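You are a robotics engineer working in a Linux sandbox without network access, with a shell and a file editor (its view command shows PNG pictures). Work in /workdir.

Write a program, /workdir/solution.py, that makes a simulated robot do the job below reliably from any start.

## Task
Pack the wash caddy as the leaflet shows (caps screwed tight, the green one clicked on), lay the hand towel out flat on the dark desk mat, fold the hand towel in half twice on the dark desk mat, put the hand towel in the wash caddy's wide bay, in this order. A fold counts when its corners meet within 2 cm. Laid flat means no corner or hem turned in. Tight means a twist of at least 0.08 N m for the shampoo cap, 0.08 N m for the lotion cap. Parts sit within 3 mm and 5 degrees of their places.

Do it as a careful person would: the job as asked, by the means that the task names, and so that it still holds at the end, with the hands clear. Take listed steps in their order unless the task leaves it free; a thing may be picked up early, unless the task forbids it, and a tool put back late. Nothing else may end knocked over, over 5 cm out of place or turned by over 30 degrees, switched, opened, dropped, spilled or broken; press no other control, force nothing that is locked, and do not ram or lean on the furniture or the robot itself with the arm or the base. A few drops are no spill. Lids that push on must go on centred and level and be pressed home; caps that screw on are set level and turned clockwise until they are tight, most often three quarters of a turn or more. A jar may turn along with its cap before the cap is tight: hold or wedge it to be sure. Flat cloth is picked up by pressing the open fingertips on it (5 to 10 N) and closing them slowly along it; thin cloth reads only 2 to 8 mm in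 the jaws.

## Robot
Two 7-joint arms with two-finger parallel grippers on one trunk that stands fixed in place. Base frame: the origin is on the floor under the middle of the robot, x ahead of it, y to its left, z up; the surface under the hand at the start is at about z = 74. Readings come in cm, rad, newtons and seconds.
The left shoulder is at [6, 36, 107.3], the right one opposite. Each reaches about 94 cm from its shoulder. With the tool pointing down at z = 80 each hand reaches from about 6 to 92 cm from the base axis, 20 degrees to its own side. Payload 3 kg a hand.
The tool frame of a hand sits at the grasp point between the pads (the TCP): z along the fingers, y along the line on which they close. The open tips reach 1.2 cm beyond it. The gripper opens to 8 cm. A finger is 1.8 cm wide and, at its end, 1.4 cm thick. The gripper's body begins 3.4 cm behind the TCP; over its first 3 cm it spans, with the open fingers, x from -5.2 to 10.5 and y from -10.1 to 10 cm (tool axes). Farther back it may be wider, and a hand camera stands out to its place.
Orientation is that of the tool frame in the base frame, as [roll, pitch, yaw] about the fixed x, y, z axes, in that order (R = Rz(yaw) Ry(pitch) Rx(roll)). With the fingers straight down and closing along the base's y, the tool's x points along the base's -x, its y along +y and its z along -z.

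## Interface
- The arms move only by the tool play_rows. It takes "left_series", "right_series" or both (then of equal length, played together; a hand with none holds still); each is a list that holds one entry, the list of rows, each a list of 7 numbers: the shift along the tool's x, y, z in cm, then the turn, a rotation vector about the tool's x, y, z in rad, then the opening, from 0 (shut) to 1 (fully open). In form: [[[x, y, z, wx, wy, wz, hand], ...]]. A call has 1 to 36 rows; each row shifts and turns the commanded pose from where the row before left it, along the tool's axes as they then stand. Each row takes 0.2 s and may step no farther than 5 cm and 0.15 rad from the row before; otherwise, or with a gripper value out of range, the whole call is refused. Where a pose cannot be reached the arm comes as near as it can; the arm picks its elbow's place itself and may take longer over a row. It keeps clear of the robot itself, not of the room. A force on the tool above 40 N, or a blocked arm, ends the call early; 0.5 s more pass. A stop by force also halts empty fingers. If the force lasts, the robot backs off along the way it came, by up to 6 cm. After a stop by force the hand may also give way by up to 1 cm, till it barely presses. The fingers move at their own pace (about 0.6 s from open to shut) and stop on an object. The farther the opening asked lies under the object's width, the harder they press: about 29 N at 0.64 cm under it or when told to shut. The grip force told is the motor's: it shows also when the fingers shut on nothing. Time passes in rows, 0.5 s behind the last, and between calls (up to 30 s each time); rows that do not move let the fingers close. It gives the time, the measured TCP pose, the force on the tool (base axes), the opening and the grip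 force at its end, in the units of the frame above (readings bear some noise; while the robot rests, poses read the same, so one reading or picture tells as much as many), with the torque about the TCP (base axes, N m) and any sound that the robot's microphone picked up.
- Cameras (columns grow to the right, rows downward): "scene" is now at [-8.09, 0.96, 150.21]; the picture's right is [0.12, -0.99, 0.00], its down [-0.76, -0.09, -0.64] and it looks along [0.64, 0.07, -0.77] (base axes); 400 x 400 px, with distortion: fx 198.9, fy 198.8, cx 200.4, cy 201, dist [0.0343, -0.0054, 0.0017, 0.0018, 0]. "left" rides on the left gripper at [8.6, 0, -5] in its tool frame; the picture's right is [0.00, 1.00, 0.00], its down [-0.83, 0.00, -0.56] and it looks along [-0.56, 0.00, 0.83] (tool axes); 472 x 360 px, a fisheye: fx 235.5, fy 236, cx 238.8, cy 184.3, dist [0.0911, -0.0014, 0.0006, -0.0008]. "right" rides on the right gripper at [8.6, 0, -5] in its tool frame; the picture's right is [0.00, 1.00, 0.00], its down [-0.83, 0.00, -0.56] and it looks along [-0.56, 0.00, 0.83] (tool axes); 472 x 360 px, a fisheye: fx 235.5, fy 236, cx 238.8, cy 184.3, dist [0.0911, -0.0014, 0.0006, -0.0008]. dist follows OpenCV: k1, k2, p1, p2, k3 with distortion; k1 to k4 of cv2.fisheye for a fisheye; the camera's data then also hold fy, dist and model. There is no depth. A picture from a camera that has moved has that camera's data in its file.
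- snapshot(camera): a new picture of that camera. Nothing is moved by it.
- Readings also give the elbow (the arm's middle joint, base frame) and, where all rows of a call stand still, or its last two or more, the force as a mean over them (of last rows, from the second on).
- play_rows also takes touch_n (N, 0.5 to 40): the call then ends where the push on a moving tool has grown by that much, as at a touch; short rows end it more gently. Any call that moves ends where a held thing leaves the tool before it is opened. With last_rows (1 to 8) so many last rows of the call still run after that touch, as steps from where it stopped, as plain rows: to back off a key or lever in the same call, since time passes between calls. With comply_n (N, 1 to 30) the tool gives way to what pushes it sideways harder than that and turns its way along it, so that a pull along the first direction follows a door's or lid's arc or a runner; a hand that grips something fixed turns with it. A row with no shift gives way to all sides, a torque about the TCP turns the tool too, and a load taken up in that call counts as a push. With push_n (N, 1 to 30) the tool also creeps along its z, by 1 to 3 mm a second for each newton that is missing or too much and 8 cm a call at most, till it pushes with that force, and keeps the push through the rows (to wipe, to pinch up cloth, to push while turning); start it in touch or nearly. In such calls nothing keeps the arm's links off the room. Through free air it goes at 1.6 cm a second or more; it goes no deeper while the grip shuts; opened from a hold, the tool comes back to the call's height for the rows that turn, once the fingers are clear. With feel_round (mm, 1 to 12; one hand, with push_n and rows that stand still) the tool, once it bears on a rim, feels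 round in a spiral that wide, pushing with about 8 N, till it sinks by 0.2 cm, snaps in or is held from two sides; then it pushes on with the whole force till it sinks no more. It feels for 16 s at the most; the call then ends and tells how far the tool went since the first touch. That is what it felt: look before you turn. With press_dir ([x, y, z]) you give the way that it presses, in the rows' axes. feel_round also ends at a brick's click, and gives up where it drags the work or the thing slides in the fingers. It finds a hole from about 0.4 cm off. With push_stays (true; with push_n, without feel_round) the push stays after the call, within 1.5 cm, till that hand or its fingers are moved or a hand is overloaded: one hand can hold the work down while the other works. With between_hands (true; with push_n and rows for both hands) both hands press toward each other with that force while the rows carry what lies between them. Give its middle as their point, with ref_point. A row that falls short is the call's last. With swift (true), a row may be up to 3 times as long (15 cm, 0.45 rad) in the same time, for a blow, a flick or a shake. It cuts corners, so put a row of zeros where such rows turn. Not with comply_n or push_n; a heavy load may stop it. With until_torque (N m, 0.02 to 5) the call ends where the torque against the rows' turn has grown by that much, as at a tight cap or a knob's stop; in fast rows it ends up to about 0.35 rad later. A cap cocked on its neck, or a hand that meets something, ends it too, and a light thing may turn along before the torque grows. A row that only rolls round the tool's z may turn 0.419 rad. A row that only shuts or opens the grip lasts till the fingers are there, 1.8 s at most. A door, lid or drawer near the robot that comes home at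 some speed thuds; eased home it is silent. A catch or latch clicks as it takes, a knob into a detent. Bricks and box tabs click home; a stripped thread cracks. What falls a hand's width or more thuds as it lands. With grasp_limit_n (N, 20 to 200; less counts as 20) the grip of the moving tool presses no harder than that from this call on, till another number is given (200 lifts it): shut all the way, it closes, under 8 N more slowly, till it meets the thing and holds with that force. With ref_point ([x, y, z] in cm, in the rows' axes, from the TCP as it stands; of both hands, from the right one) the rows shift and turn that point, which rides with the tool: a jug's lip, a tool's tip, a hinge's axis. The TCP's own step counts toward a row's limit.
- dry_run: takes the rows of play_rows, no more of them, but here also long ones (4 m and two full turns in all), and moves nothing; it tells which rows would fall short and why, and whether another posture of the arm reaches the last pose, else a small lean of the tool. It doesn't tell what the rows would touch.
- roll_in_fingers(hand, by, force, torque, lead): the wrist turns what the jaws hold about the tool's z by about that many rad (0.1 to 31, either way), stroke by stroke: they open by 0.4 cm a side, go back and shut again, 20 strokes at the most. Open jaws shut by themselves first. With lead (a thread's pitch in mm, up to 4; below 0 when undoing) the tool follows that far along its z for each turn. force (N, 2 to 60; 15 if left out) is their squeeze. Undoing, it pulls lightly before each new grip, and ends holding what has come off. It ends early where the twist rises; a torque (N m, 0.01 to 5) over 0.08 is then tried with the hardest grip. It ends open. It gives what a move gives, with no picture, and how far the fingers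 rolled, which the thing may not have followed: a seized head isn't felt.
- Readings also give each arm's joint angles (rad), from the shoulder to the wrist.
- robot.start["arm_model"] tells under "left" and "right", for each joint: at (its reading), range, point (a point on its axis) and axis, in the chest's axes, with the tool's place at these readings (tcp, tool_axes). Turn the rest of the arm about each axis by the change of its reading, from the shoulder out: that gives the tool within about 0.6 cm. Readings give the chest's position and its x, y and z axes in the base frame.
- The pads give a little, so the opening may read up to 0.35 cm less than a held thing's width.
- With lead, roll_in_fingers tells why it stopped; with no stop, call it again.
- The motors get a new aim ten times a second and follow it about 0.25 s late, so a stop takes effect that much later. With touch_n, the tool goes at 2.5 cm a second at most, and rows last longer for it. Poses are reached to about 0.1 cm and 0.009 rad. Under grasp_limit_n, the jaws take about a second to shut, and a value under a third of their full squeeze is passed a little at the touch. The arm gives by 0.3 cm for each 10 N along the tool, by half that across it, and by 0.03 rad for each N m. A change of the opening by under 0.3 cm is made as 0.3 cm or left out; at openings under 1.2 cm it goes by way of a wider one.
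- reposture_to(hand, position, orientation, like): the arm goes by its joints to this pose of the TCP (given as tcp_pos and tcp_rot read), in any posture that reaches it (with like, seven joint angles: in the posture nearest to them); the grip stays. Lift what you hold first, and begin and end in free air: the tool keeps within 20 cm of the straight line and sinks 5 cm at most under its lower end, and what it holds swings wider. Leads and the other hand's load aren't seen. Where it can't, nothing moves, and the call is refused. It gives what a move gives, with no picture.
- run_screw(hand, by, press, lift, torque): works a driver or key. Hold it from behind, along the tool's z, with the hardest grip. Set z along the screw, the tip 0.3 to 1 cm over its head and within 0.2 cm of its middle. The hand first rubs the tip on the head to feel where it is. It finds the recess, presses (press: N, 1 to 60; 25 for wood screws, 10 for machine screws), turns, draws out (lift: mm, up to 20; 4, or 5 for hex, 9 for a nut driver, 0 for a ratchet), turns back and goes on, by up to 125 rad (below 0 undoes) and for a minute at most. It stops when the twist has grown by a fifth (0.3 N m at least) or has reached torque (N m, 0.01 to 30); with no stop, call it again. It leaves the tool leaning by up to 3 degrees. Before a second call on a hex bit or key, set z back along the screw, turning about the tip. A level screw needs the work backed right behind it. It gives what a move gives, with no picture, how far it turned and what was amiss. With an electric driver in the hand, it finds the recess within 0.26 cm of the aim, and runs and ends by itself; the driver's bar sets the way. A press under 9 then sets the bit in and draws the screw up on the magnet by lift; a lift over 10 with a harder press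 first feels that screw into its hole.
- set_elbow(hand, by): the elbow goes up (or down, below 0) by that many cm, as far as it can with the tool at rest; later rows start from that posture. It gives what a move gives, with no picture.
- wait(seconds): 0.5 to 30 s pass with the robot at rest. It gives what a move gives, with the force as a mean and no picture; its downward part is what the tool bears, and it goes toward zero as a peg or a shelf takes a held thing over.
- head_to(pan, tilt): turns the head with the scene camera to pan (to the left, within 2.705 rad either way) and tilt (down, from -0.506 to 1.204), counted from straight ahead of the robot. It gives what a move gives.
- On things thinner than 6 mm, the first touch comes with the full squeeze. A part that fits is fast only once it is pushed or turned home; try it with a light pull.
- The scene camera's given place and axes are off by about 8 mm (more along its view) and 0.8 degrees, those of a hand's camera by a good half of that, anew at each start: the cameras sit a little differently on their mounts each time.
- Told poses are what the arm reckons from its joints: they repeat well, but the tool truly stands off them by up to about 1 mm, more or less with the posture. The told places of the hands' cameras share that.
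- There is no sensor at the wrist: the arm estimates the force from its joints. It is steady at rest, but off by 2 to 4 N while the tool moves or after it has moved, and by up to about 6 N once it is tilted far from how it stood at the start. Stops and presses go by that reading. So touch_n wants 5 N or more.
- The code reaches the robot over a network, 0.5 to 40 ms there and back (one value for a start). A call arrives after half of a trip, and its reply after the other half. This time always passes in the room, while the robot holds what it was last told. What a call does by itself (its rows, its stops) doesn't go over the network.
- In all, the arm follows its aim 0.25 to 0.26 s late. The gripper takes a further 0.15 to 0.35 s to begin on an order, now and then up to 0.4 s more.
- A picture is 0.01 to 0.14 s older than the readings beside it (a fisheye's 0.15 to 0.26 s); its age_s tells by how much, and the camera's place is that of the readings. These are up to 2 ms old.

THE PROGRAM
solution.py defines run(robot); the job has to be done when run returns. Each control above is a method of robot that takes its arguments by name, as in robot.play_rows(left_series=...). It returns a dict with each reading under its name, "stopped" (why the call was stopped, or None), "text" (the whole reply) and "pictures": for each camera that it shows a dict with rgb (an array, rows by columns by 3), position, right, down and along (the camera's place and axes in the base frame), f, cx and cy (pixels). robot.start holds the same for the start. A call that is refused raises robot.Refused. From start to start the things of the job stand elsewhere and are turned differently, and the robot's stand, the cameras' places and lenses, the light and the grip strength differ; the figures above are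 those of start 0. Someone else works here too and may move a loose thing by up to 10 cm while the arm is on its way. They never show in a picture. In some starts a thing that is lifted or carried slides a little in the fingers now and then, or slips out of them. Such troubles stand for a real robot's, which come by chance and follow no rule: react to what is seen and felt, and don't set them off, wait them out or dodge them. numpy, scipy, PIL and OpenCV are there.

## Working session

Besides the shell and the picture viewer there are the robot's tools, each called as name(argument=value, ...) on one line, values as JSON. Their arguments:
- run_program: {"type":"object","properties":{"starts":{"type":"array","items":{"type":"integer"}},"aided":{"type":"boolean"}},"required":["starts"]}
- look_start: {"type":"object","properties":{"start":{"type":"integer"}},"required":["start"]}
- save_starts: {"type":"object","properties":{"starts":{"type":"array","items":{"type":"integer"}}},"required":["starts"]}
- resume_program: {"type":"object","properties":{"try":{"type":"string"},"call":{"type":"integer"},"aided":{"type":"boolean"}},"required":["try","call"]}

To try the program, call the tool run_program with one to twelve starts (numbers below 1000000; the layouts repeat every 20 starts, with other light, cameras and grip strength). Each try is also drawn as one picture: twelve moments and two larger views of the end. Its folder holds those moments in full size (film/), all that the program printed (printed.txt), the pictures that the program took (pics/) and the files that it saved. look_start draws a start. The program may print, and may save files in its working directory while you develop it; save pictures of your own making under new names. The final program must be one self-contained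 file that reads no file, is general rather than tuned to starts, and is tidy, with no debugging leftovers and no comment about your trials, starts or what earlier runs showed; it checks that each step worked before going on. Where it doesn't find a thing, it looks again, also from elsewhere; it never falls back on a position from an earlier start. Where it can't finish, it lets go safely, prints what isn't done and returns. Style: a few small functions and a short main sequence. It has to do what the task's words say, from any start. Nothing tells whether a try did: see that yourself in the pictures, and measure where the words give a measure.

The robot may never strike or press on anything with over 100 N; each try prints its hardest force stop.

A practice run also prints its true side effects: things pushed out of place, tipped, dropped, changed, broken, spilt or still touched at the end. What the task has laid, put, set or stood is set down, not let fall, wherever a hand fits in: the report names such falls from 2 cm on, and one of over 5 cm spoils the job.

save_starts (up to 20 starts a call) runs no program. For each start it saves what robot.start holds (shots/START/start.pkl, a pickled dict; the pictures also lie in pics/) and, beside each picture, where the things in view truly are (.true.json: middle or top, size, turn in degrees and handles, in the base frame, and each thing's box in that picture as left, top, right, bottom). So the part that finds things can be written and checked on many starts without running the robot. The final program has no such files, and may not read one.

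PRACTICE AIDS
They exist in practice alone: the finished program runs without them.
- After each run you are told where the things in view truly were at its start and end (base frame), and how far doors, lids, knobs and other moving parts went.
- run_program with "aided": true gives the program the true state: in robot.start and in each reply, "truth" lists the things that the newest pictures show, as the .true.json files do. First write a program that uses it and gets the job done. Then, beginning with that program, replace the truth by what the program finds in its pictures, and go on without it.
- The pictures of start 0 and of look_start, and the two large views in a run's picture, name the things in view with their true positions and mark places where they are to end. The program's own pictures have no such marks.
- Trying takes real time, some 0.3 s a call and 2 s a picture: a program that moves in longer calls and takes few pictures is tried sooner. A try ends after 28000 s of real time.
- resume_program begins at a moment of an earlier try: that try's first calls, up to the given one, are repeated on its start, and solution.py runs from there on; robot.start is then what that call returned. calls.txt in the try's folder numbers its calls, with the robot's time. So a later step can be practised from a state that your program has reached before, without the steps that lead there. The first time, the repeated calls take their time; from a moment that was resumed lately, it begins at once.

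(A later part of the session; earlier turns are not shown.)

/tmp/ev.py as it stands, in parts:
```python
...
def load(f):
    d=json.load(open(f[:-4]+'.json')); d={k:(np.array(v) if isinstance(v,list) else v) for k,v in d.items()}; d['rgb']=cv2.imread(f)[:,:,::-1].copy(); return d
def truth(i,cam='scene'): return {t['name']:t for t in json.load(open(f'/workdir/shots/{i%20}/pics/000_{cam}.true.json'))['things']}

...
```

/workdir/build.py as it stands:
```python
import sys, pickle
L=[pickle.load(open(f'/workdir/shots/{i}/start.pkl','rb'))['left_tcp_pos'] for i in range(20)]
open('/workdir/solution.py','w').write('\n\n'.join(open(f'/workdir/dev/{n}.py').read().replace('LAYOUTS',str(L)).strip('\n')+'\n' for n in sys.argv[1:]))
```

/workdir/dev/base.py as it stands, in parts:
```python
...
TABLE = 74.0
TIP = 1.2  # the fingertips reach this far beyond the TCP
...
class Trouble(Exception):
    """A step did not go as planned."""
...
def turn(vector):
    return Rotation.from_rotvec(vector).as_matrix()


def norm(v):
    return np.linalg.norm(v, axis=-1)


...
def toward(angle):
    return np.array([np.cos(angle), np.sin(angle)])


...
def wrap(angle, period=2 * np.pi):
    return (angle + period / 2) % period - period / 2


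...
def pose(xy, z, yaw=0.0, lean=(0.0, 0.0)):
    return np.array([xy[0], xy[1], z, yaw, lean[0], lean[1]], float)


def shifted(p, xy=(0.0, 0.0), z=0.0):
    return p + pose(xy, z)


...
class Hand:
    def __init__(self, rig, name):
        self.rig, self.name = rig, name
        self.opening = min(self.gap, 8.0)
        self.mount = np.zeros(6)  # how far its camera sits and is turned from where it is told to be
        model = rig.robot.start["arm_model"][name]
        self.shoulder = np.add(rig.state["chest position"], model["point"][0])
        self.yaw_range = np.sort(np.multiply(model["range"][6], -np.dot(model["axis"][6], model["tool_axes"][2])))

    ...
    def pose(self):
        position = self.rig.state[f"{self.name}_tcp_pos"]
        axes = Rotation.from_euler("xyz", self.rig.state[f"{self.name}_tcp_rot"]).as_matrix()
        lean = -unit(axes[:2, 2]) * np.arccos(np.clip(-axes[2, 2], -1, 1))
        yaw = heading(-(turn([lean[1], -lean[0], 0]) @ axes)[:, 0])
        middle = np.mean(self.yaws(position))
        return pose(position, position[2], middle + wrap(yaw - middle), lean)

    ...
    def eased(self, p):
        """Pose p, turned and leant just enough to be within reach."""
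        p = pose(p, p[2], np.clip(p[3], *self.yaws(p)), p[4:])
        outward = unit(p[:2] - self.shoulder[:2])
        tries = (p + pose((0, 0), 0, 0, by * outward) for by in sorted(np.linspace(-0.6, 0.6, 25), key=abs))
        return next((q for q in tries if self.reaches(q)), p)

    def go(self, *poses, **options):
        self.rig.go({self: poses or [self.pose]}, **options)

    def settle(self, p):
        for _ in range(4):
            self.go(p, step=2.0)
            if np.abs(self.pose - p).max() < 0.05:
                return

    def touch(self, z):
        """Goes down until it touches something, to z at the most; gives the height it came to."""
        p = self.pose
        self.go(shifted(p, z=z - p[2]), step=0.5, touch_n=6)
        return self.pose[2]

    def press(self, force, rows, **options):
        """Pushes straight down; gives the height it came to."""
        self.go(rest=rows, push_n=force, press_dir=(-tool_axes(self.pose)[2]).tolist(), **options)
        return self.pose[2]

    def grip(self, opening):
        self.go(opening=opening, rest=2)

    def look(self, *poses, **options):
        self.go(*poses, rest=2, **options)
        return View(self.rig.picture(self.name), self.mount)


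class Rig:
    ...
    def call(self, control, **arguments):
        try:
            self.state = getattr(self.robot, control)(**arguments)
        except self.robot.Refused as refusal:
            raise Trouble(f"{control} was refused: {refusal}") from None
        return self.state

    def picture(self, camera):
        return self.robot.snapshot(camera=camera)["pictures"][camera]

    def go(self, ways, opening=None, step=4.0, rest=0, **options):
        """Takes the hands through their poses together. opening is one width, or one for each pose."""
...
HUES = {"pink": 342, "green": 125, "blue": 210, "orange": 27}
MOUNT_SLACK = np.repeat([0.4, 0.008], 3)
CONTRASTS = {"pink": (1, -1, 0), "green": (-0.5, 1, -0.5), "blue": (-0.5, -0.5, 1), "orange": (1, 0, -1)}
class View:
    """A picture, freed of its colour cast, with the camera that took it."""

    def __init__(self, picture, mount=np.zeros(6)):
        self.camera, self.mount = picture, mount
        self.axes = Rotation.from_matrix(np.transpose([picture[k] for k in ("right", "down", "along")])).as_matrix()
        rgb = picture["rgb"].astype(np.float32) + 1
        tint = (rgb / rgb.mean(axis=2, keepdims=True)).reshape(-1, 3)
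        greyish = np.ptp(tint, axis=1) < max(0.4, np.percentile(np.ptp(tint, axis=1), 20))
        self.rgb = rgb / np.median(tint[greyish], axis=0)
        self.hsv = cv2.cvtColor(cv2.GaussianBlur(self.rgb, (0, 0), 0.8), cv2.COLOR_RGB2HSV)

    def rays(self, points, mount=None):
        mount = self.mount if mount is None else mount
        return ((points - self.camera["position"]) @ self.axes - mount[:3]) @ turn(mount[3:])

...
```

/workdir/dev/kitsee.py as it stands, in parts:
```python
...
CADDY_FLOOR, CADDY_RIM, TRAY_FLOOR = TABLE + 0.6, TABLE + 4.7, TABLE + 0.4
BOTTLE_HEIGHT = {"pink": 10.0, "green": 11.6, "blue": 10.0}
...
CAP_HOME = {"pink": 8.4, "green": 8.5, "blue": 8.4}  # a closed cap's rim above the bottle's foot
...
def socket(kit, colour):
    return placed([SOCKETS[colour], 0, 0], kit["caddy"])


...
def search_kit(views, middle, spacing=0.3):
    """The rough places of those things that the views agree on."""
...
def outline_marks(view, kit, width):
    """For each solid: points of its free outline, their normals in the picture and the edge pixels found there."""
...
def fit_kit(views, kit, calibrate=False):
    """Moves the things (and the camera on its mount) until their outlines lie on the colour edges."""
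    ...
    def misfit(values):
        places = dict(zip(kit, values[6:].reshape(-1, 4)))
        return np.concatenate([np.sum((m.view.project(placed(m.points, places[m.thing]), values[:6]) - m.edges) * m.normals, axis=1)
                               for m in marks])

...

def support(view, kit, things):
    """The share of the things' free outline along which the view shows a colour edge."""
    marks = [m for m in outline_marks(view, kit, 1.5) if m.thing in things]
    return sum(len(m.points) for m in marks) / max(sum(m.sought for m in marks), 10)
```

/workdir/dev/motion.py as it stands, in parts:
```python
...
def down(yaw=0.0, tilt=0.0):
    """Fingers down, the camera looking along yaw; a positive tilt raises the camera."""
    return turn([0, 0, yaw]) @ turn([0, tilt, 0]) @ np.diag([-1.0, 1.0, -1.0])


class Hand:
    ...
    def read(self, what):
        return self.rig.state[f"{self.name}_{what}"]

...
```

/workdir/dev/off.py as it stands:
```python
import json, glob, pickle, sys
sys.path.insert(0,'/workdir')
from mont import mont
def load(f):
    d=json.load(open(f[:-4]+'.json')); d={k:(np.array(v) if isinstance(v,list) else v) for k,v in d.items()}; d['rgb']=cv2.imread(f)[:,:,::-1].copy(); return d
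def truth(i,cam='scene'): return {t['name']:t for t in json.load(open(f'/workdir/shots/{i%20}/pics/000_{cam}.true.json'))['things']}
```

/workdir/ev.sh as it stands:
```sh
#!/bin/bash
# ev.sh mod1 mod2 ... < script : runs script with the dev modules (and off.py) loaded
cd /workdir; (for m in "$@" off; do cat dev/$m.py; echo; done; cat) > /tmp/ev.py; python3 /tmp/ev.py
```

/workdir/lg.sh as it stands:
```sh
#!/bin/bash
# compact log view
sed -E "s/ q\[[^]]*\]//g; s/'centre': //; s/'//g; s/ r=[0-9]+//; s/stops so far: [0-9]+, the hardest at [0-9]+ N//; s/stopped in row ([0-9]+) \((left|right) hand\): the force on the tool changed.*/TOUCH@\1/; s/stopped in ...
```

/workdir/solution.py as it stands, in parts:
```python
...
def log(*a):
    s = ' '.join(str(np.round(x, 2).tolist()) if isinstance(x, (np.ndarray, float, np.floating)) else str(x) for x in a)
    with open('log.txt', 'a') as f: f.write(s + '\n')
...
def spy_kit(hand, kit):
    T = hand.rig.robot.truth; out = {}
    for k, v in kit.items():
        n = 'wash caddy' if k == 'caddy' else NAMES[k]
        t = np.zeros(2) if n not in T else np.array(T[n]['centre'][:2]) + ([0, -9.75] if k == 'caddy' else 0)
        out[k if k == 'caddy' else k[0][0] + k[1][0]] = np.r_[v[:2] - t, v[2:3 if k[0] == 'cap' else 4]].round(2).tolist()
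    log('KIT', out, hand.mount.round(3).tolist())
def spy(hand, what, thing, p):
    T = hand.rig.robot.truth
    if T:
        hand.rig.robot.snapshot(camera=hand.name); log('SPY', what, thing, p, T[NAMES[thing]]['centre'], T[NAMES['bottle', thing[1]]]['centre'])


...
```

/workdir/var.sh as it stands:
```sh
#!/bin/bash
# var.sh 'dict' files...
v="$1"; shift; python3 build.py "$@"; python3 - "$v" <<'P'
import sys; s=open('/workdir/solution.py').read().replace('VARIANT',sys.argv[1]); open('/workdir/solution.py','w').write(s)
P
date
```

View /workdir/v/a.png

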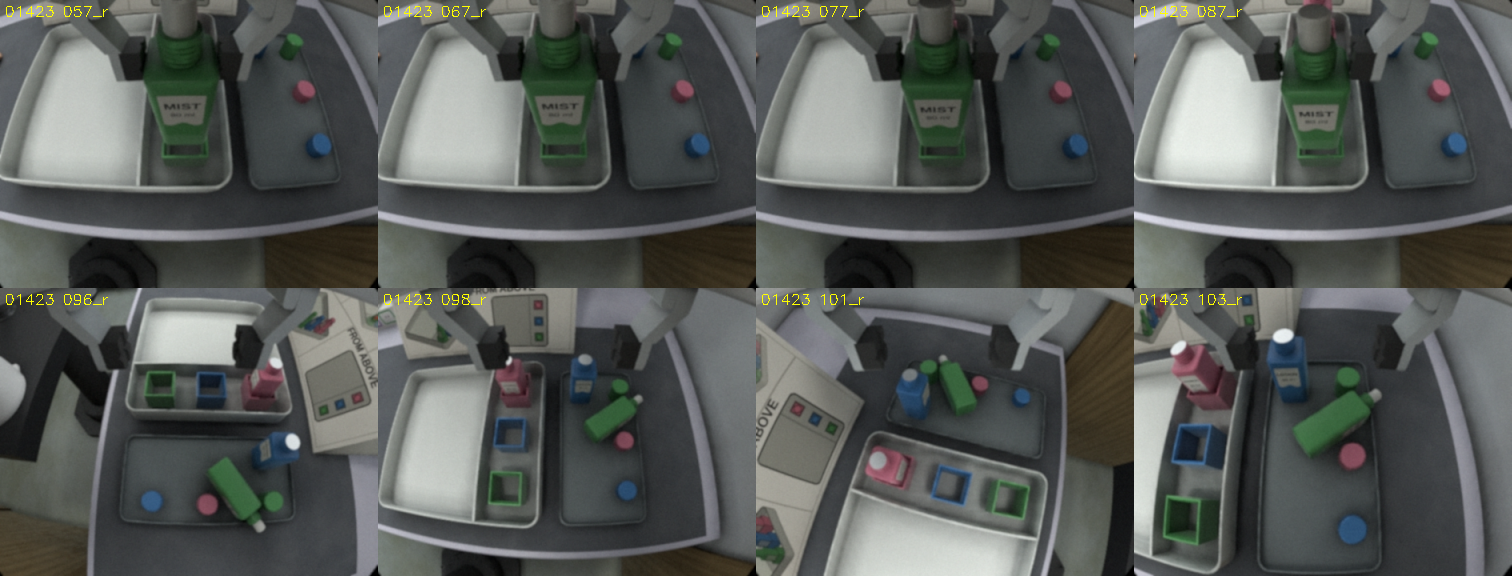

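```bash
cd /workdir; ./lg.sh runs/014_start20/log.txt | grep -A22 'grip missed' | grep -v snap | cut -c1-260; for s in 21 23 26 29 33 39 47; do grep AIM runs/014_start$s/log.txt | grep -v caddy | head -3 | tr '\n' ' '; echo; done; cat runs/014_start20/printed.txt; ls runs/014_start20
```

```text
TROUBLE the grip missed (cap,pink)
 #84 t=138.1 r:p[53.32,-34.48,76.1] F[0.2,2.5,0.6] g5.47
 #85 t=139.2 r:p[53.27,-34.48,81.07] F[1.0,0.9,-2.8] g5.47
 #86 t=141.7 r:p[49.34,-26.75,97.0] F[0.2,1.3,-2.2] g5.47
 #88 t=145.7 r:p[51.28,-24.83,98.04] F[-0.8,1.7,-0.3] g5.47
 #90 t=149.3 r:p[56.36,-21.69,96.99] F[-0.9,0.9,-2.0] g5.47
KIT {caddy: [-0.2,-0.03,74.6,-0.0],bp: [-0.24,0.07,74.59,0.01],cp: [-0.21,-0.01,74.39],bg: [-0.1,0.05,74.59,0.03],cg: [-0.24,0.02,74.39],bb: [-0.16,0.03,74.59,-0.0],cb: [-0.22,0.05,74.39]} [-0.087,-0.748,-1.042,-0.002,-0.003,0.007]
 #92 t=156.1 r:p[50.32,-28.16,82.05] F[0.5,2.2,-0.2] g5.47
AIM [(cap,pink)] 1.0 [[0.02,-0.09]]
 #94 t=157.0 r:p[50.39,-28.26,80.15] F[1.2,1.5,0.0] g5.47
 #95 t=157.7 r:p[50.42,-28.3,80.05] F[2.0,3.1,-0.9] g5.47
 #96 t=158.4 r:p[50.4,-28.21,80.14] F[1.8,2.0,-0.7] g5.47
 #97 t=159.1 r:p[50.36,-28.19,80.03] F[1.8,2.5,-0.3] g5.47
 #98 t=161.2 {touch_n: 8} r:p[50.44,-28.33,76.13] F[0.3,1.6,0.2] g5.47
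 #99 t=162.7 r:p[50.48,-28.32,76.14] F[0.0,2.4,0.2] g2.82
 #100 t=163.6 r:p[50.37,-28.27,78.04] F[0.7,1.4,-0.5] g2.82
 #101 t=168.2 r:p[61.43,-16.67,89.83] F[-0.2,1.7,-0.6] g2.82
AIM [caddy,(bottle,pink)] 0.78 [[0.02,0.04],[-0.05,0.03]]
AIM [('bottle', 'pink')] 1.0 [[0.01, 0.04]] AIM [('bottle', 'green')] 1.0 [[-0.04, 0.05]] AIM [('bottle', 'green')] 1.0 [[-0.03, 0.03]] 
AIM [('bottle', 'pink')] 1.0 [[-0.0, 0.01]] AIM [('bottle', 'green')] 1.0 [[0.01, 0.02]] AIM [('bottle', 'green')] 0.21 [[-2.08, 0.17]] 
AIM [('bottle', 'pink')] 1.0 [[-0.03, 0.03]] AIM [('bottle', 'green')] 1.0 [[0.01, 0.0]] AIM [('bottle', 'green')] 1.0 [[0.02, 0.03]] 
AIM [('bottle', 'pink')] 1.0 [[-0.02, 0.03]] AIM [('bottle', 'green')] 0.97 [[0.07, 0.01]] AIM [('bottle', 'green')] 1.0 [[0.02, -0.0]] 
AIM [('bottle', 'pink')] 1.0 [[-0.04, 0.07]] AIM [('bottle', 'green')] 1.0 [[0.01, 0.02]] AIM [('bottle', 'green')] 1.0 [[0.03, 0.02]] 
AIM [('bottle', 'pink')] 1.0 [[0.01, 0.0]] AIM [('bottle', 'green')] 1.0 [[0.0, -0.0]] AIM [('bottle', 'green')] 0.97 [[-0.02, 0.01]] 
AIM [('bottle', 'pink')] 1.0 [[-0.01, -0.01]] AIM [('bottle', 'green')] 1.0 [[-0.04, 0.01]] AIM [('bottle', 'green')] 1.0 [[-0.03, 0.0]] 
the grip missed ('cap', 'pink')
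calls.txt
film
film.png
log.txt
pics
printed.txt
solution.py
```

```bash
cd /workdir
python3 - <<'P'
s=open('dev/base.py').read()
s=s.replace("self.mount = np.zeros(6)  # how far its camera sits and is turned from where it is told to be","self.mount = np.zeros(8)  # its camera's errors: shift and turn on the mount, and the arm's sag")
s=s.replace("mount=np.zeros(6)):","mount=np.zeros(8)):")
s=s.replace('''return ((points - self.camera["position"]) @ self.axes - mount[:3]) @ turn(mount[3:])''','''return ((points - self.camera["position"]) @ (turn([*mount[6:], 0]) @ self.axes) - mount[:3]) @ turn(mount[3:6])''')
s=s.replace("MOUNT_SLACK = np.repeat([0.4, 0.008], 3)","MOUNT_SLACK = np.repeat([0.5, 0.008, 0.004], [3, 3, 2])")
open('dev/base.py','w').write(s)
s=open('dev/kitsee.py').read()
s=s.replace("values[6:]","values[8:]").replace("values[:6]","values[:8]")
open('dev/kitsee.py','w').write(s)
P
cat > /tmp/t3.py <<'P'
NAMES={('bottle','pink'):'shampoo bottle',('bottle','green'):'mist bottle',('bottle','blue'):'lotion bottle',('cap','pink'):'shampoo cap',('cap','green'):'mist cap',('cap','blue'):'lotion cap'}
def err(kit,i):
    T=truth(i); out=[]
    for k,v in kit.items():
        t=np.array(T['wash caddy']['centre'][:2])+[0,-9.75] if k=='caddy' else np.array(T[NAMES[k]]['centre'][:2])
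        out.append(v[:2]-t)
    return np.mean(out,0).round(2), np.std(out,0).round(2), out[0].round(2)
for i in (20,21,23,26,29,33,39,47):
  fs=sorted(glob.glob(f'runs/014_start{i}/pics/*right.png'))[1:]
  for sag,n in ((0,6),(0.004,6),(0.004,7)):
    MOUNT_SLACK[6:]=sag
    m=np.zeros(8); V=[View(load(fs[k]),m) for k in range(n)]
    kit=search_kit(V[:6],np.array(truth(i)['wash caddy']['centre'][:2])+[0,-18])
    kit=fit_kit(V,kit,True); print(i,sag,n, *err(kit,i), m.round(3).tolist(), np.round(min(np.mean([support(v,kit,[t]) for v in V[:3]]) for t in kit),2))
P
./ev.sh base kitsee < /tmp/t3.py
```

```text
20 0 6 [-0.2   0.03] [0.02 0.02] [-0.17 -0.  ] [-0.087, -0.751, -1.043, -0.002, -0.004, 0.007, 0.0, 0.0] 0.77
20 0.004 6 [-0.13 -0.03] [0.01 0.02] [-0.1  -0.06] [-0.138, -0.716, -1.033, -0.001, -0.002, 0.007, -0.002, -0.003] 0.77
20 0.004 7 [-0.12 -0.02] [0.01 0.02] [-0.09 -0.06] [-0.147, -0.713, -1.037, -0.001, -0.001, 0.007, -0.002, -0.003] 0.73
21 0 6 [-0.09 -0.04] [0.01 0.01] [-0.1  -0.06] [-0.49, 0.33, 0.638, -0.01, 0.0, -0.004, 0.0, 0.0] 0.67
21 0.004 6 [-0.08 -0.05] [0.01 0.02] [-0.09 -0.07] [-0.495, 0.332, 0.639, -0.01, 0.001, -0.004, -0.0, -0.0] 0.67
21 0.004 7 [-0.07 -0.03] [0.01 0.02] [-0.07 -0.06] [-0.511, 0.344, 0.662, -0.01, 0.001, -0.004, 0.0, -0.001] 0.67
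23 0 6 [-0.16  0.06] [0.03 0.02] [-0.12  0.02] [-0.12, 0.182, 0.42, -0.003, -0.005, 0.005, 0.0, 0.0] 0.67
23 0.004 6 [-0.16  0.01] [0.02 0.02] [-0.12 -0.04] [-0.145, 0.173, 0.41, -0.004, -0.004, 0.006, -0.002, -0.0] 0.67
23 0.004 7 [-0.15  0.01] [0.02 0.03] [-0.11 -0.03] [-0.156, 0.173, 0.409, -0.004, -0.004, 0.006, -0.002, -0.0] 0.67
26 0 6 [-0.1  0. ] [0.03 0.02] [-0.05 -0.03] [0.256, 0.007, 0.552, -0.004, 0.004, -0.003, 0.0, 0.0] 0.9
26 0.004 6 [-0.15 -0.07] [0.03 0.02] [-0.1 -0.1] [0.239, -0.034, 0.52, -0.005, 0.004, -0.002, -0.003, 0.002] 0.9
26 0.004 7 [-0.14 -0.06] [0.03 0.03] [-0.08 -0.09] [0.223, -0.019, 0.522, -0.005, 0.005, -0.001, -0.002, 0.001] 0.9
29 0 6 [-0.09  0.09] [0.01 0.02] [-0.08  0.06] [-0.046, 0.217, 1.165, -0.0, -0.003, -0.006, 0.0, 0.0] 0.67
29 0.004 6 [-0.1   0.05] [0.01 0.02] [-0.09  0.01] [-0.07, 0.206, 1.157, -0.001, -0.002, -0.005, -0.002, 0.0] 0.67
29 0.004 7 [-0.09  0.05] [0.01 0.02] [-0.08  0.01] [-0.078, 0.217, 1.154, -0.0, -0.001, -0.005, -0.002, -0.0] 0.67
33 0 6 [0.13 0.07] [0.01 0.02] [0.13 0.03] [0.154, 0.143, -0.681, -0.002, 0.001, 0.008, 0.0, 0.0] 0.67
33 0.004 6 [0.12 0.06] [0.01 0.02] [0.12 0.02] [0.15, 0.14, -0.684, -0.003, 0.001, 0.008, -0.0, 0.0] 0.67
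33 0.004 7 [0.14 0.09] [0.01 0.03] [0.15 0.03] [0.121, 0.168, -0.67, -0.002, 0.002, 0.009, 0.0, -0.001] 0.67
39 0 6 [-0.07 -0.05] [0.01 0.02] [-0.06 -0.09] [0.065, 0.131, -0.118, 0.009, -0.002, -0.002, 0.0, 0.0] 0.93
39 0.004 6 [-0.02 -0.12] [0.01 0.02] [-0.   -0.18] [0.017, 0.152, -0.112, 0.01, -0.001, -0.002, -0.003, -0.002] 0.94
39 0.004 7 [-0.02 -0.13] [0.01 0.02] [-0.   -0.18] [0.011, 0.147, -0.125, 0.009, -0.0, -0.002, -0.003, -0.002] 0.94
47 0 6 [-0.19  0.13] [0.01 0.02] [-0.19  0.09] [-0.299, 0.294, -0.224, 0.001, -0.002, 0.002, 0.0, 0.0] 0.9
47 0.004 6 [-0.12  0.1 ] [0.02 0.02] [-0.12  0.05] [-0.338, 0.326, -0.207, 0.002, -0.001, 0.001, -0.002, -0.003] 0.92
47 0.004 7 [-0.13  0.09] [0.02 0.02] [-0.14  0.04] [-0.33, 0.322, -0.222, 0.002, -0.001, 0.001, -0.002, -0.002] 0.91
```

```bash
cd /workdir; python3 - <<'P'
s=open('dev/base.py').read()
i=s.index('    def settle'); j=s.index('    def press')
s=s[:i]+'''    def touch(self, p, force=6):
        """Goes to pose p until it touches something; gives the height it came to."""
        self.go(p, step=0.5, touch_n=force)
        return self.pose[2]

'''+s[j:]
open('dev/base.py','w').write(s)
P
cat > dev/kitdo.py <<'P'
# ---------------------------------------------------------------- packing the kit

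PACKING_ORDER = [("bottle", "pink"), ("bottle", "green"), ("bottle", "blue"), ("cap", "pink"), ("cap", "blue"), ("cap", "green")]
OVER_KIT = TABLE + 13.5  # what passes at this height clears the tallest bottle
SURVEY_POSES = [(-4, -2, 23, 1.6), (-2, 0, 24, 0.0), (3, 3, 23, -1.3), (-5, 7, 18, -0.3), (-5, -7, 18, 0.3),
                (6, -3, 19, 1.7), (0, 0, 31, 0.8), (0, 0, 31, -0.7), (0, 0, 27, 2.2)]  # x, y, z, yaw about the kit


def find_with_head(rig, find):
    """What find makes of the scene camera's picture; it turns the head until there is something."""
    for pan in (None, 0.0, -0.5, 0.5):
        if pan is not None:
            rig.call("head_to", pan=pan, tilt=0.9)
        found = find(View(rig.picture("scene")))
        if found is not None:
            return found
    raise Trouble("the head camera finds nothing")


def route(hand, goal, height):
    """The way to the goal: up to height, across and down."""
    height = max(height, goal[2])
    here = hand.pose
    return [hand.eased(shifted(here, z=max(height - here[2], 0))), hand.eased(shifted(goal, z=height - goal[2])), hand.eased(goal)]


def survey(hand, kit=None):
    """Finds the kit anew from several sides, and from further ones while a thing is missing.

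    The first survey, with no kit yet, takes more views and also finds the camera's errors.
    """
    middle = kit["caddy"][:2] + [0, -8] if kit else find_with_head(hand.rig, kit_middle)
    views = []
    for x, y, z, yaw in SURVEY_POSES:
        views.append(hand.look(*route(hand, pose(middle + [x, y], TABLE + z, yaw, 0.25 * toward(yaw)), 0)))
        if len(views) < (3 if kit else 6):
            continue
        found = search_kit(views, middle)
        found = found and fit_kit(views, found, calibrate=not kit)
        missing = [thing for thing in ["caddy", *PACKING_ORDER] if thing not in found or support(views, found, [thing]) < 0.35]
        log('SURVEY', [round(support(views, found, [thing]), 2) for thing in found])
        if not missing:
            return found
    raise Trouble(f"cannot find {missing} standing upright")


def recheck(view, kit, things):
    """Refines the things' places from a close view; they must not have moved."""
    fitted = fit_kit([view], kit)
    log('AIM', things, support([view], fitted, things), [(fitted[thing][:2] - kit[thing][:2]).round(2).tolist() for thing in things])
    if support([view], fitted, things) < 0.15:
        raise Trouble(f"{things[-1]} has moved")
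    for thing in things:
        if norm(fitted[thing][:2] - kit[thing][:2]) < 0.3:
            kit[thing] = (kit[thing] + fitted[thing]) / 2


def hold(thing, place):
    """The pose in which the hand holds the thing when that stands at the place."""
    kind, colour = thing
    if kind == "bottle":
        yaw = wrap(place[3], np.pi / 2)
        return pose(place, place[2] + BOTTLE_HEIGHT[colour] - 3.0, yaw, 0.25 * toward(yaw))
    if colour == "green":
        return pose(place, place[2] + 2.4, 0.0, (0.25, 0.0))
    return pose(place, place[2] + 1.7, np.pi / 2 if place[2] < CADDY_RIM else 0.0)


def fetch(hand, kit, thing):
    """Grips the thing and lifts it a little; gives the pose of the grip."""
    width, clearance = (3.6, 7.0) if thing[0] == "bottle" else (2.9, 6.0)
    hover = shifted(hold(thing, kit[thing]), z=clearance)
    recheck(hand.look(*route(hand, hover, OVER_KIT + TIP), opening=width + 2.6), kit, [thing])
    grasp = hold(thing, kit[thing])
    hand.go(hand.eased(shifted(grasp, z=clearance - 2)))
    if hand.touch(grasp, 8) > grasp[2] + 0.5:
        raise Trouble(f"something is in the way of {thing}")
    hand.grip(0)
    if abs(hand.gap - width) > 0.35:
        raise Trouble(f"the grip missed {thing}")
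    hand.go(shifted(grasp, z=1.5), step=1.0)
    return grasp


def insert_bottle(hand, kit, thing):
    seat = hold(thing, np.r_[socket(kit, thing[1]), kit["caddy"][3]])
    hand.go(*route(hand, shifted(seat, z=5.5), OVER_KIT + seat[2] - CADDY_FLOOR))
    spy(hand, 'over socket', thing, seat)
    if hand.touch(shifted(seat, z=-0.8)) > seat[2] + 2.5 and hand.press(8, 5, feel_round=4) > seat[2] + 2.5:
        raise Trouble(f"{thing} does not go into its socket")


def slide_in_fingers(view, hand, thing, height):
    """How far a cap that was gripped this high above its rim has since slid down."""
    def seen(slide):
        return support([view], {thing: np.r_[hand.pose[:2], hand.pose[2] - height - slide, 0]}, [thing])

    slides = np.arange(-0.3, 1.3, 0.05)
    scores = np.array([seen(slide) for slide in slides])
    log('SLIDE', np.median(slides[scores >= scores.max() - 0.03]), scores.round(1))
    return np.median(slides[scores >= scores.max() - 0.03])


def put_cap_on(hand, kit, thing):
    """Sets the cap level on its bottle's neck."""
    colour = thing[1]
    rim, neck = CADDY_FLOOR + CAP_HOME[colour], BOTTLE_HEIGHT[colour] - CAP_HOME[colour]
    home = hold(thing, np.r_[kit["bottle", colour][:2], rim, 0])
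    view = hand.look(*route(hand, shifted(home, z=neck + 3.5), OVER_KIT + home[2] - rim))
    recheck(view, kit, ["caddy", ("bottle", colour)])
    home[:3] = *kit["bottle", colour][:2], home[2] + slide_in_fingers(view, hand, thing, home[2] - rim)
    seated = home[2] + 1.1
    for offset in ((0, 0), (0.2, 0), (-0.2, 0)):
        hand.go(shifted(home, offset, neck + 0.7), step=2.0)
        spy(hand, 'over neck', thing, home)
        if hand.touch(shifted(home, offset, -1.0)) < home[2] - 0.7:
            break
        if hand.pose[2] < seated or hand.press(10, 6) < seated or hand.press(8, 5, feel_round=3) < seated:
            return
    raise Trouble(f"{thing} does not sit on its neck")


def screw_tight(hand):
    for _ in range(3):
        reply = hand.rig.call("roll_in_fingers", hand=hand.name, by=16, force=20, torque=0.15, lead=3)
        if "rose to the torque" in reply["text"]:
            return
        if "nothing" in reply["text"]:
            break
    raise Trouble("the cap did not come tight")


def is_home(kit, thing):
    kind, colour = thing
    if kind == "bottle":
        return norm(kit[thing][:2] - socket(kit, colour)[:2]) < 0.6
    return CADDY_RIM < kit[thing][2] < CADDY_FLOOR + CAP_HOME[colour] + 0.3


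def pack_part(hand, kit, thing):
    grasp = fetch(hand, kit, thing)
    try:
        (insert_bottle if thing[0] == "bottle" else put_cap_on)(hand, kit, thing)
    except Trouble:
        if hand.holds and hand.gap > 2.5:
            hand.go(*route(hand, shifted(grasp, z=3), OVER_KIT + grasp[2] - TABLE))
            hand.touch(shifted(grasp, z=-0.5))
        raise
    if thing == ("cap", "green"):
        hand.press(25, 12)
    elif thing[0] == "cap":
        screw_tight(hand)


def pack_caddy(rig):
    hand = rig.right
    kit = survey(hand)
    for _ in range(10):
        spy_kit(hand, kit)
        thing = next((thing for thing in PACKING_ORDER if not is_home(kit, thing)), None)
        if thing is None:
            return kit
        try:
            pack_part(hand, kit, thing)
        except Trouble as trouble:
            print(trouble); log('TROUBLE', trouble)
        hand.grip(5.5)
        hand.go(*route(hand, hand.eased(pose(hand.pose, OVER_KIT + 3, hand.pose[3], hand.pose[4:])), 0), step=3)
        kit = survey(hand, kit)
    raise Trouble(f"{thing} could not be packed")
P
python3 - <<'P'
s=open('/workdir/dev/kitsee.py').read()
i=s.index('def support')
s=s[:i]+'''def support(views, kit, things):
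    """The share of the things' free outline along which the views show a colour edge."""
    marks = [m for view in views for m in outline_marks(view, kit, 1.5) if m.thing in things]
    return sum(len(m.points) for m in marks) / max(sum(m.sought for m in marks), 10)
'''
open('/workdir/dev/kitsee.py','w').write(s)
s=open('/workdir/dev/kitdo.py').read()
s=s.replace("hand.go(*route(hand, hand.eased(pose(hand.pose, OVER_KIT + 3, hand.pose[3], hand.pose[4:])), 0), step=3)","hand.go(hand.eased(shifted(hand.pose, z=max(OVER_KIT + 3 - hand.pose[2], 0))), step=3)")
open('/workdir/dev/kitdo.py','w').write(s)
P
./var.sh "" base dbg kitsee kitdo mk; python3 -c "import ast;ast.parse(open('solution.py').read())"
```

```text
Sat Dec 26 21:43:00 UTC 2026
```

run_program(starts=[21,23,26,29,33,47], aided=true)

```text
start 21: the program ran to its end; ended at 344 s after 125 calls; force stops 0; side effects: none; picture: runs/015_start21/film.png
truly, at the start (base frame, cm): shampoo bottle middle [50.0, -42.8, 79.4], turned -90.0 degrees; lotion bottle middle [67.0, -42.8, 79.4], turned -90.0 degrees; mist bottle middle [58.5, -42.8, 80.2], turned -90.0 degrees; shampoo cap middle [58.5, -49.5, 75.4], turned -90.0 degrees; lotion cap middle [50.0, -49.5, 75.4], turned -90.0 degrees; mist cap middle [67.0, -49.5, 76.2], turned -90.0 degrees; hand towel middle [59.9, 16.5, 76.6], its own corners [[52.3, 26.1, 74.3], [64.6, 23.6, 74.3], [74.5, 12.6, 74.6], [58.3, 23.6, 76.8]], 23% lying open; dark desk mat top [63.5, -6.0, 74.0], turned -90.0 degrees; wash caddy's wide bay top [58.5, -17.4, 74.6], turned -90.0 degrees; bottle tray middle [58.5, -46.0, 74.6], turned -90.0 degrees; wash caddy middle [58.5, -22.0, 76.3], turned -90.0 degrees; socket bar switch middle [98.9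, 19.8, 82.1], turned to -6.0 degrees (shut -6.0, open 6.0); wash caddy leaflet middle [86.7, -20.3, 87.3], turned -92.0 degrees
truly, at the end (base frame, cm): shampoo bottle middle [66.6, -32.0, 79.6], turned -92.0 degrees; lotion bottle middle [58.5, -32.0, 79.6], turned -91.0 degrees; mist bottle middle [50.3, -32.0, 80.4], turned -91.0 degrees; shampoo cap middle [66.6, -32.0, 84.0], turned 178.0 degrees; lotion cap middle [58.5, -32.0, 84.0], turned 180.0 degrees; mist cap middle [50.3, -32.0, 84.9], turned -90.0 degrees; hand towel middle [59.9, 16.5, 76.6], its own corners [[52.3, 26.1, 74.3], [64.6, 23.6, 74.3], [74.5, 12.6, 74.6], [58.3, 23.6, 76.8]], 23% lying open; dark desk mat top [63.5, -6.0, 74.0], turned -90.0 degrees; wash caddy's wide bay top [58.6, -17.6, 74.6], turned -91.0 degrees; bottle tray middle [58.5, -46.0, 74.6], turned -90.0 degrees; wash caddy middle [58.6, -22.2, 76.3], turned -91.0 degrees; wash caddy leaflet middle [86.7, -20.3, 87.3], turned -92.0 degrees; socket bar switch middle [98.9, 19.8, 82.1], turned to -6.0 degrees (shut -6.0, open 6.0)
truly, parts that move: socket bar switch turns from -6 (shut) to 6 (open) degrees: -6 at the start, -6 to -6 on the way, -6 at the end

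start 23: the program ran to its end; ended at 349 s after 128 calls; force stops 0; side effects: none; picture: runs/015_start23/film.png
truly, at the start (base frame, cm): shampoo bottle middle [45.0, -47.8, 79.4], turned -90.0 degrees; lotion bottle middle [62.0, -47.8, 79.4], turned -90.0 degrees; mist bottle middle [53.5, -47.8, 80.2], turned -90.0 degrees; shampoo cap middle [53.5, -54.5, 75.4], turned -90.0 degrees; lotion cap middle [45.0, -54.5, 75.4], turned -90.0 degrees; mist cap middle [62.0, -54.5, 76.2], turned -90.0 degrees; hand towel middle [54.9, 11.5, 76.6], its own corners [[47.3, 21.1, 74.3], [59.6, 18.6, 74.3], [69.5, 7.6, 74.6], [53.3, 18.6, 76.8]], 23% lying open; dark desk mat top [58.5, -11.0, 74.0], turned -90.0 degrees; wash caddy's wide bay top [53.5, -22.4, 74.6], turned -90.0 degrees; wash caddy middle [53.5, -27.0, 76.3], turned -90.0 degrees; socket bar switch middle [93.9, 14.8, 82.1], turned to -6.0 degrees (shut -6.0, open 6.0); bottle tray middle [53.5, -51.0, 74.6], turned -90.0 degrees
truly, at the end (base frame, cm): shampoo bottle middle [61.5, -37.0, 79.6], turned -90.0 degrees; lotion bottle middle [53.3, -37.0, 79.6], turned -90.0 degrees; mist bottle middle [45.2, -36.9, 80.4], turned -90.0 degrees; shampoo cap middle [61.5, -37.0, 84.0], turned 180.0 degrees; lotion cap middle [53.3, -37.0, 84.0], turned 156.0 degrees; mist cap middle [45.2, -36.9, 84.9], turned -89.0 degrees; hand towel middle [54.9, 11.5, 76.6], its own corners [[47.3, 21.1, 74.3], [59.6, 18.6, 74.3], [69.5, 7.6, 74.6], [53.3, 18.6, 76.8]], 23% lying open; dark desk mat top [58.5, -11.0, 74.0], turned -90.0 degrees; wash caddy's wide bay top [53.4, -22.6, 74.6], turned -90.0 degrees; wash caddy middle [53.4, -27.2, 76.3], turned -90.0 degrees; bottle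 tray middle [53.5, -51.0, 74.6], turned -90.0 degrees; socket bar switch middle [93.9, 14.8, 82.1], turned to -6.0 degrees (shut -6.0, open 6.0); wash caddy leaflet middle [82.9, -26.4, 87.3], turned -93.0 degrees
truly, parts that move: socket bar switch turns from -6 (shut) to 6 (open) degrees: -6 at the start, -6 to -6 on the way, -6 at the end

start 26: the program ran to its end; ended at 424 s after 162 calls; force stops 0; side effects: none; picture: runs/015_start26/film.png
truly, at the start (base frame, cm): shampoo bottle middle [35.0, -47.8, 79.4], turned -90.0 degrees; lotion bottle middle [52.0, -47.8, 79.4], turned -90.0 degrees; mist bottle middle [43.5, -47.8, 80.2], turned -90.0 degrees; shampoo cap middle [43.5, -54.5, 75.4], turned -90.0 degrees; lotion cap middle [35.0, -54.5, 75.4], turned -90.0 degrees; mist cap middle [52.0, -54.5, 76.2], turned -90.0 degrees; hand towel middle [44.9, 11.5, 76.6], its own corners [[37.3, 21.1, 74.3], [49.6, 18.6, 74.3], [59.5, 7.6, 74.6], [43.3, 18.6, 76.8]], 23% lying open; dark desk mat top [48.5, -11.0, 74.0], turned -90.0 degrees; wash caddy's wide bay top [43.5, -22.4, 74.6], turned -90.0 degrees; wash caddy middle [43.5, -27.0, 76.3], turned -90.0 degrees; bottle tray middle [43.5, -51.0, 74.6], turned -90.0 degrees; wash caddy leaflet middle [71.5, -25.4, 87.3], turned -92.0 degrees
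truly, at the end (base frame, cm): shampoo bottle middle [51.6, -36.9, 79.6], turned -90.0 degrees; lotion bottle middle [43.4, -36.9, 79.6], turned -92.0 degrees; mist bottle middle [35.2, -36.9, 80.4], turned -90.0 degrees; shampoo cap middle [51.6, -36.9, 84.0], turned -178.0 degrees; lotion cap middle [43.4, -36.9, 84.0], turned 178.0 degrees; mist cap middle [35.2, -36.9, 84.9], turned -90.0 degrees; hand towel middle [44.9, 11.5, 76.6], its own corners [[37.3, 21.1, 74.3], [49.6, 18.6, 74.3], [59.5, 7.6, 74.6], [43.3, 18.6, 76.8]], 23% lying open; dark desk mat top [48.5, -11.0, 74.0], turned -90.0 degrees; wash caddy's wide bay top [43.5, -22.5, 74.6], turned -90.0 degrees; bottle tray middle [43.5, -51.0, 74.6], turned -90.0 degrees; wash caddy middle [43.5, -27.1, 76.3], turned -90.0 degrees; wash caddy leaflet middle [71.5, -25.4, 87.3], turned -92.0 degrees
the grip missed ('cap', 'pink')

start 29: the program ran to its end; ended at 343 s after 127 calls; force stops 0; side effects: none; picture: runs/015_start29/film.png
truly, at the start (base frame, cm): shampoo bottle middle [35.0, -32.8, 79.4], turned -90.0 degrees; lotion bottle middle [52.0, -32.8, 79.4], turned -90.0 degrees; mist bottle middle [43.5, -32.8, 80.2], turned -90.0 degrees; shampoo cap middle [43.5, -39.5, 75.4], turned -90.0 degrees; lotion cap middle [35.0, -39.5, 75.4], turned -90.0 degrees; mist cap middle [52.0, -39.5, 76.2], turned -90.0 degrees; hand towel middle [44.9, 26.5, 76.6], its own corners [[37.3, 36.1, 74.3], [49.6, 33.6, 74.3], [59.5, 22.6, 74.6], [43.3, 33.6, 76.8]], 23% lying open; dark desk mat top [48.5, 4.0, 74.0], turned -90.0 degrees; wash caddy's wide bay top [43.5, -7.4, 74.6], turned -90.0 degrees; wash caddy middle [43.5, -12.0, 76.3], turned -90.0 degrees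; wash caddy leaflet middle [70.5, -13.0, 87.3], turned -90.0 degrees; bottle tray middle [43.5, -36.0, 74.6], turned -90.0 degrees; socket bar switch middle [83.9, 29.8, 82.1], turned to -6.0 degrees (shut -6.0, open 6.0)
truly, at the end (base frame, cm): shampoo bottle middle [51.7, -21.8, 79.6], turned -91.0 degrees; lotion bottle middle [43.4, -21.7, 79.6], turned -90.0 degrees; mist bottle middle [35.3, -21.7, 80.4], turned -90.0 degrees; shampoo cap middle [51.7, -21.8, 84.0], turned 179.0 degrees; lotion cap middle [43.4, -21.7, 84.0], turned -180.0 degrees; mist cap middle [35.3, -21.7, 84.9], turned -90.0 degrees; hand towel middle [44.9, 26.5, 76.6], its own corners [[37.3, 36.1, 74.3], [49.6, 33.6, 74.3], [59.5, 22.6, 74.6], [43.3, 33.6, 76.8]], 23% lying open; dark desk mat top [48.5, 4.0, 74.0], turned -90.0 degrees; wash caddy's wide bay top [43.5, -7.4, 74.6], turned -90.0 degrees; bottle tray middle [43.5, -36.0, 74.6], turned -90.0 degrees; wash caddy middle [43.5, -12.0, 76.3], turned -90.0 degrees; wash caddy leaflet middle [70.5, -13.0, 87.3], turned -90.0 degrees; socket bar switch middle [83.9, 29.8, 82.1], turned to -6.0 degrees (shut -6.0, open 6.0)
truly, parts that move: socket bar switch turns from -6 (shut) to 6 (open) degrees: -6 at the start, -6 to -6 on the way, -6 at the end

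start 33: the program ran to its end; ended at 414 s after 151 calls; force stops 0; side effects: none; picture: runs/015_start33/film.png
truly, at the start (base frame, cm): shampoo bottle middle [35.0, -37.8, 79.4], turned -90.0 degrees; lotion bottle middle [52.0, -37.8, 79.4], turned -90.0 degrees; mist bottle middle [43.5, -37.8, 80.2], turned -90.0 degrees; shampoo cap middle [43.5, -44.5, 75.4], turned -90.0 degrees; lotion cap middle [35.0, -44.5, 75.4], turned -90.0 degrees; mist cap middle [52.0, -44.5, 76.2], turned -90.0 degrees; hand towel middle [44.9, 21.5, 76.6], its own corners [[37.3, 31.1, 74.3], [49.6, 28.6, 74.3], [59.5, 17.6, 74.6], [43.3, 28.6, 76.8]], 23% lying open; dark desk mat top [48.5, -1.0, 74.0], turned -90.0 degrees; wash caddy's wide bay top [43.5, -12.4, 74.6], turned -90.0 degrees; bottle tray middle [43.5, -41.0, 74.6], turned -90.0 degrees; wash caddy leaflet middle [71.8, -15.1, 87.3], turned -84.0 degrees; wash caddy middle [43.5, -17.0, 76.3], turned -90.0 degrees; socket bar switch middle [83.9, 24.8, 82.1], turned to -6.0 degrees (shut -6.0, open 6.0)
truly, at the end (base frame, cm): shampoo bottle middle [51.6, -26.9, 79.6], turned -91.0 degrees; lotion bottle middle [43.4, -26.8, 79.6], turned -91.0 degrees; mist bottle middle [35.2, -26.7, 80.4], turned -90.0 degrees; shampoo cap middle [51.6, -26.9, 84.0], turned 89.0 degrees; lotion cap middle [43.4, -26.8, 84.0], turned 179.0 degrees; mist cap middle [35.2, -26.7, 84.9], turned -90.0 degrees; hand towel middle [44.9, 21.5, 76.6], its own corners [[37.3, 31.1, 74.3], [49.6, 28.6, 74.3], [59.5, 17.6, 74.6], [43.3, 28.6, 76.8]], 23% lying open; dark desk mat top [48.5, -1.0, 74.0], turned -90.0 degrees; wash caddy's wide bay top [43.5, -12.4, 74.6], turned -90.0 degrees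; bottle tray middle [43.5, -41.0, 74.6], turned -90.0 degrees; wash caddy middle [43.4, -17.0, 76.3], turned -90.0 degrees; socket bar switch middle [83.9, 24.8, 82.1], turned to -6.0 degrees (shut -6.0, open 6.0); wash caddy leaflet middle [71.8, -15.1, 87.3], turned -84.0 degrees
truly, parts that move: socket bar switch turns from -6 (shut) to 6 (open) degrees: -6 at the start, -6 to -6 on the way, -6 at the end

start 47: the program ran to its end; ended at 344 s after 127 calls; force stops 0; side effects: none; picture: runs/015_start47/film.png
truly, at the start (base frame, cm): shampoo bottle middle [40.0, -47.8, 79.4], turned -90.0 degrees; lotion bottle middle [57.0, -47.8, 79.4], turned -90.0 degrees; mist bottle middle [48.5, -47.8, 80.2], turned -90.0 degrees; shampoo cap middle [48.5, -54.5, 75.4], turned -90.0 degrees; lotion cap middle [40.0, -54.5, 75.4], turned -90.0 degrees; mist cap middle [57.0, -54.5, 76.2], turned -90.0 degrees; hand towel middle [49.9, 11.5, 76.6], its own corners [[42.3, 21.1, 74.3], [54.6, 18.6, 74.3], [64.5, 7.6, 74.6], [48.3, 18.6, 76.8]], 23% lying open; dark desk mat top [53.5, -11.0, 74.0], turned -90.0 degrees; wash caddy's wide bay top [48.5, -22.4, 74.6], turned -90.0 degrees; wash caddy middle [48.5, -27.0, 76.3], turned -90.0 degrees; bottle tray middle [48.5, -51.0, 74.6], turned -90.0 degrees; wash caddy leaflet middle [75.5, -28.0, 87.3], turned -90.0 degrees; socket bar switch middle [88.9, 14.8, 82.1], turned to -6.0 degrees (shut -6.0, open 6.0)
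truly, at the end (base frame, cm): shampoo bottle middle [56.7, -36.9, 79.6], turned -93.0 degrees; lotion bottle middle [48.4, -36.8, 79.6], turned -90.0 degrees; mist bottle middle [40.3, -36.8, 80.4], turned -90.0 degrees; shampoo cap middle [56.7, -36.9, 84.0], turned 176.0 degrees; lotion cap middle [48.4, -36.8, 84.0], turned -180.0 degrees; mist cap middle [40.3, -36.8, 84.9], turned -90.0 degrees; hand towel middle [49.9, 11.5, 76.6], its own corners [[42.3, 21.1, 74.3], [54.6, 18.6, 74.3], [64.5, 7.6, 74.6], [48.3, 18.6, 76.8]], 23% lying open; dark desk mat top [53.5, -11.0, 74.0], turned -90.0 degrees; wash caddy's wide bay top [48.5, -22.4, 74.6], turned -90.0 degrees; bottle tray middle [48.5, -51.0, 74.6], turned -90.0 degrees; wash caddy middle [48.5, -27.0, 76.3], turned -90.0 degrees; wash caddy leaflet middle [75.5, -28.0, 87.3], turned -90.0 degrees; socket bar switch middle [88.9, 14.8, 82.1], turned to -6.0 degrees (shut -6.0, open 6.0)
truly, parts that move: socket bar switch turns from -6 (shut) to 6 (open) degrees: -6 at the start, -6 to -6 on the way, -6 at the end
```

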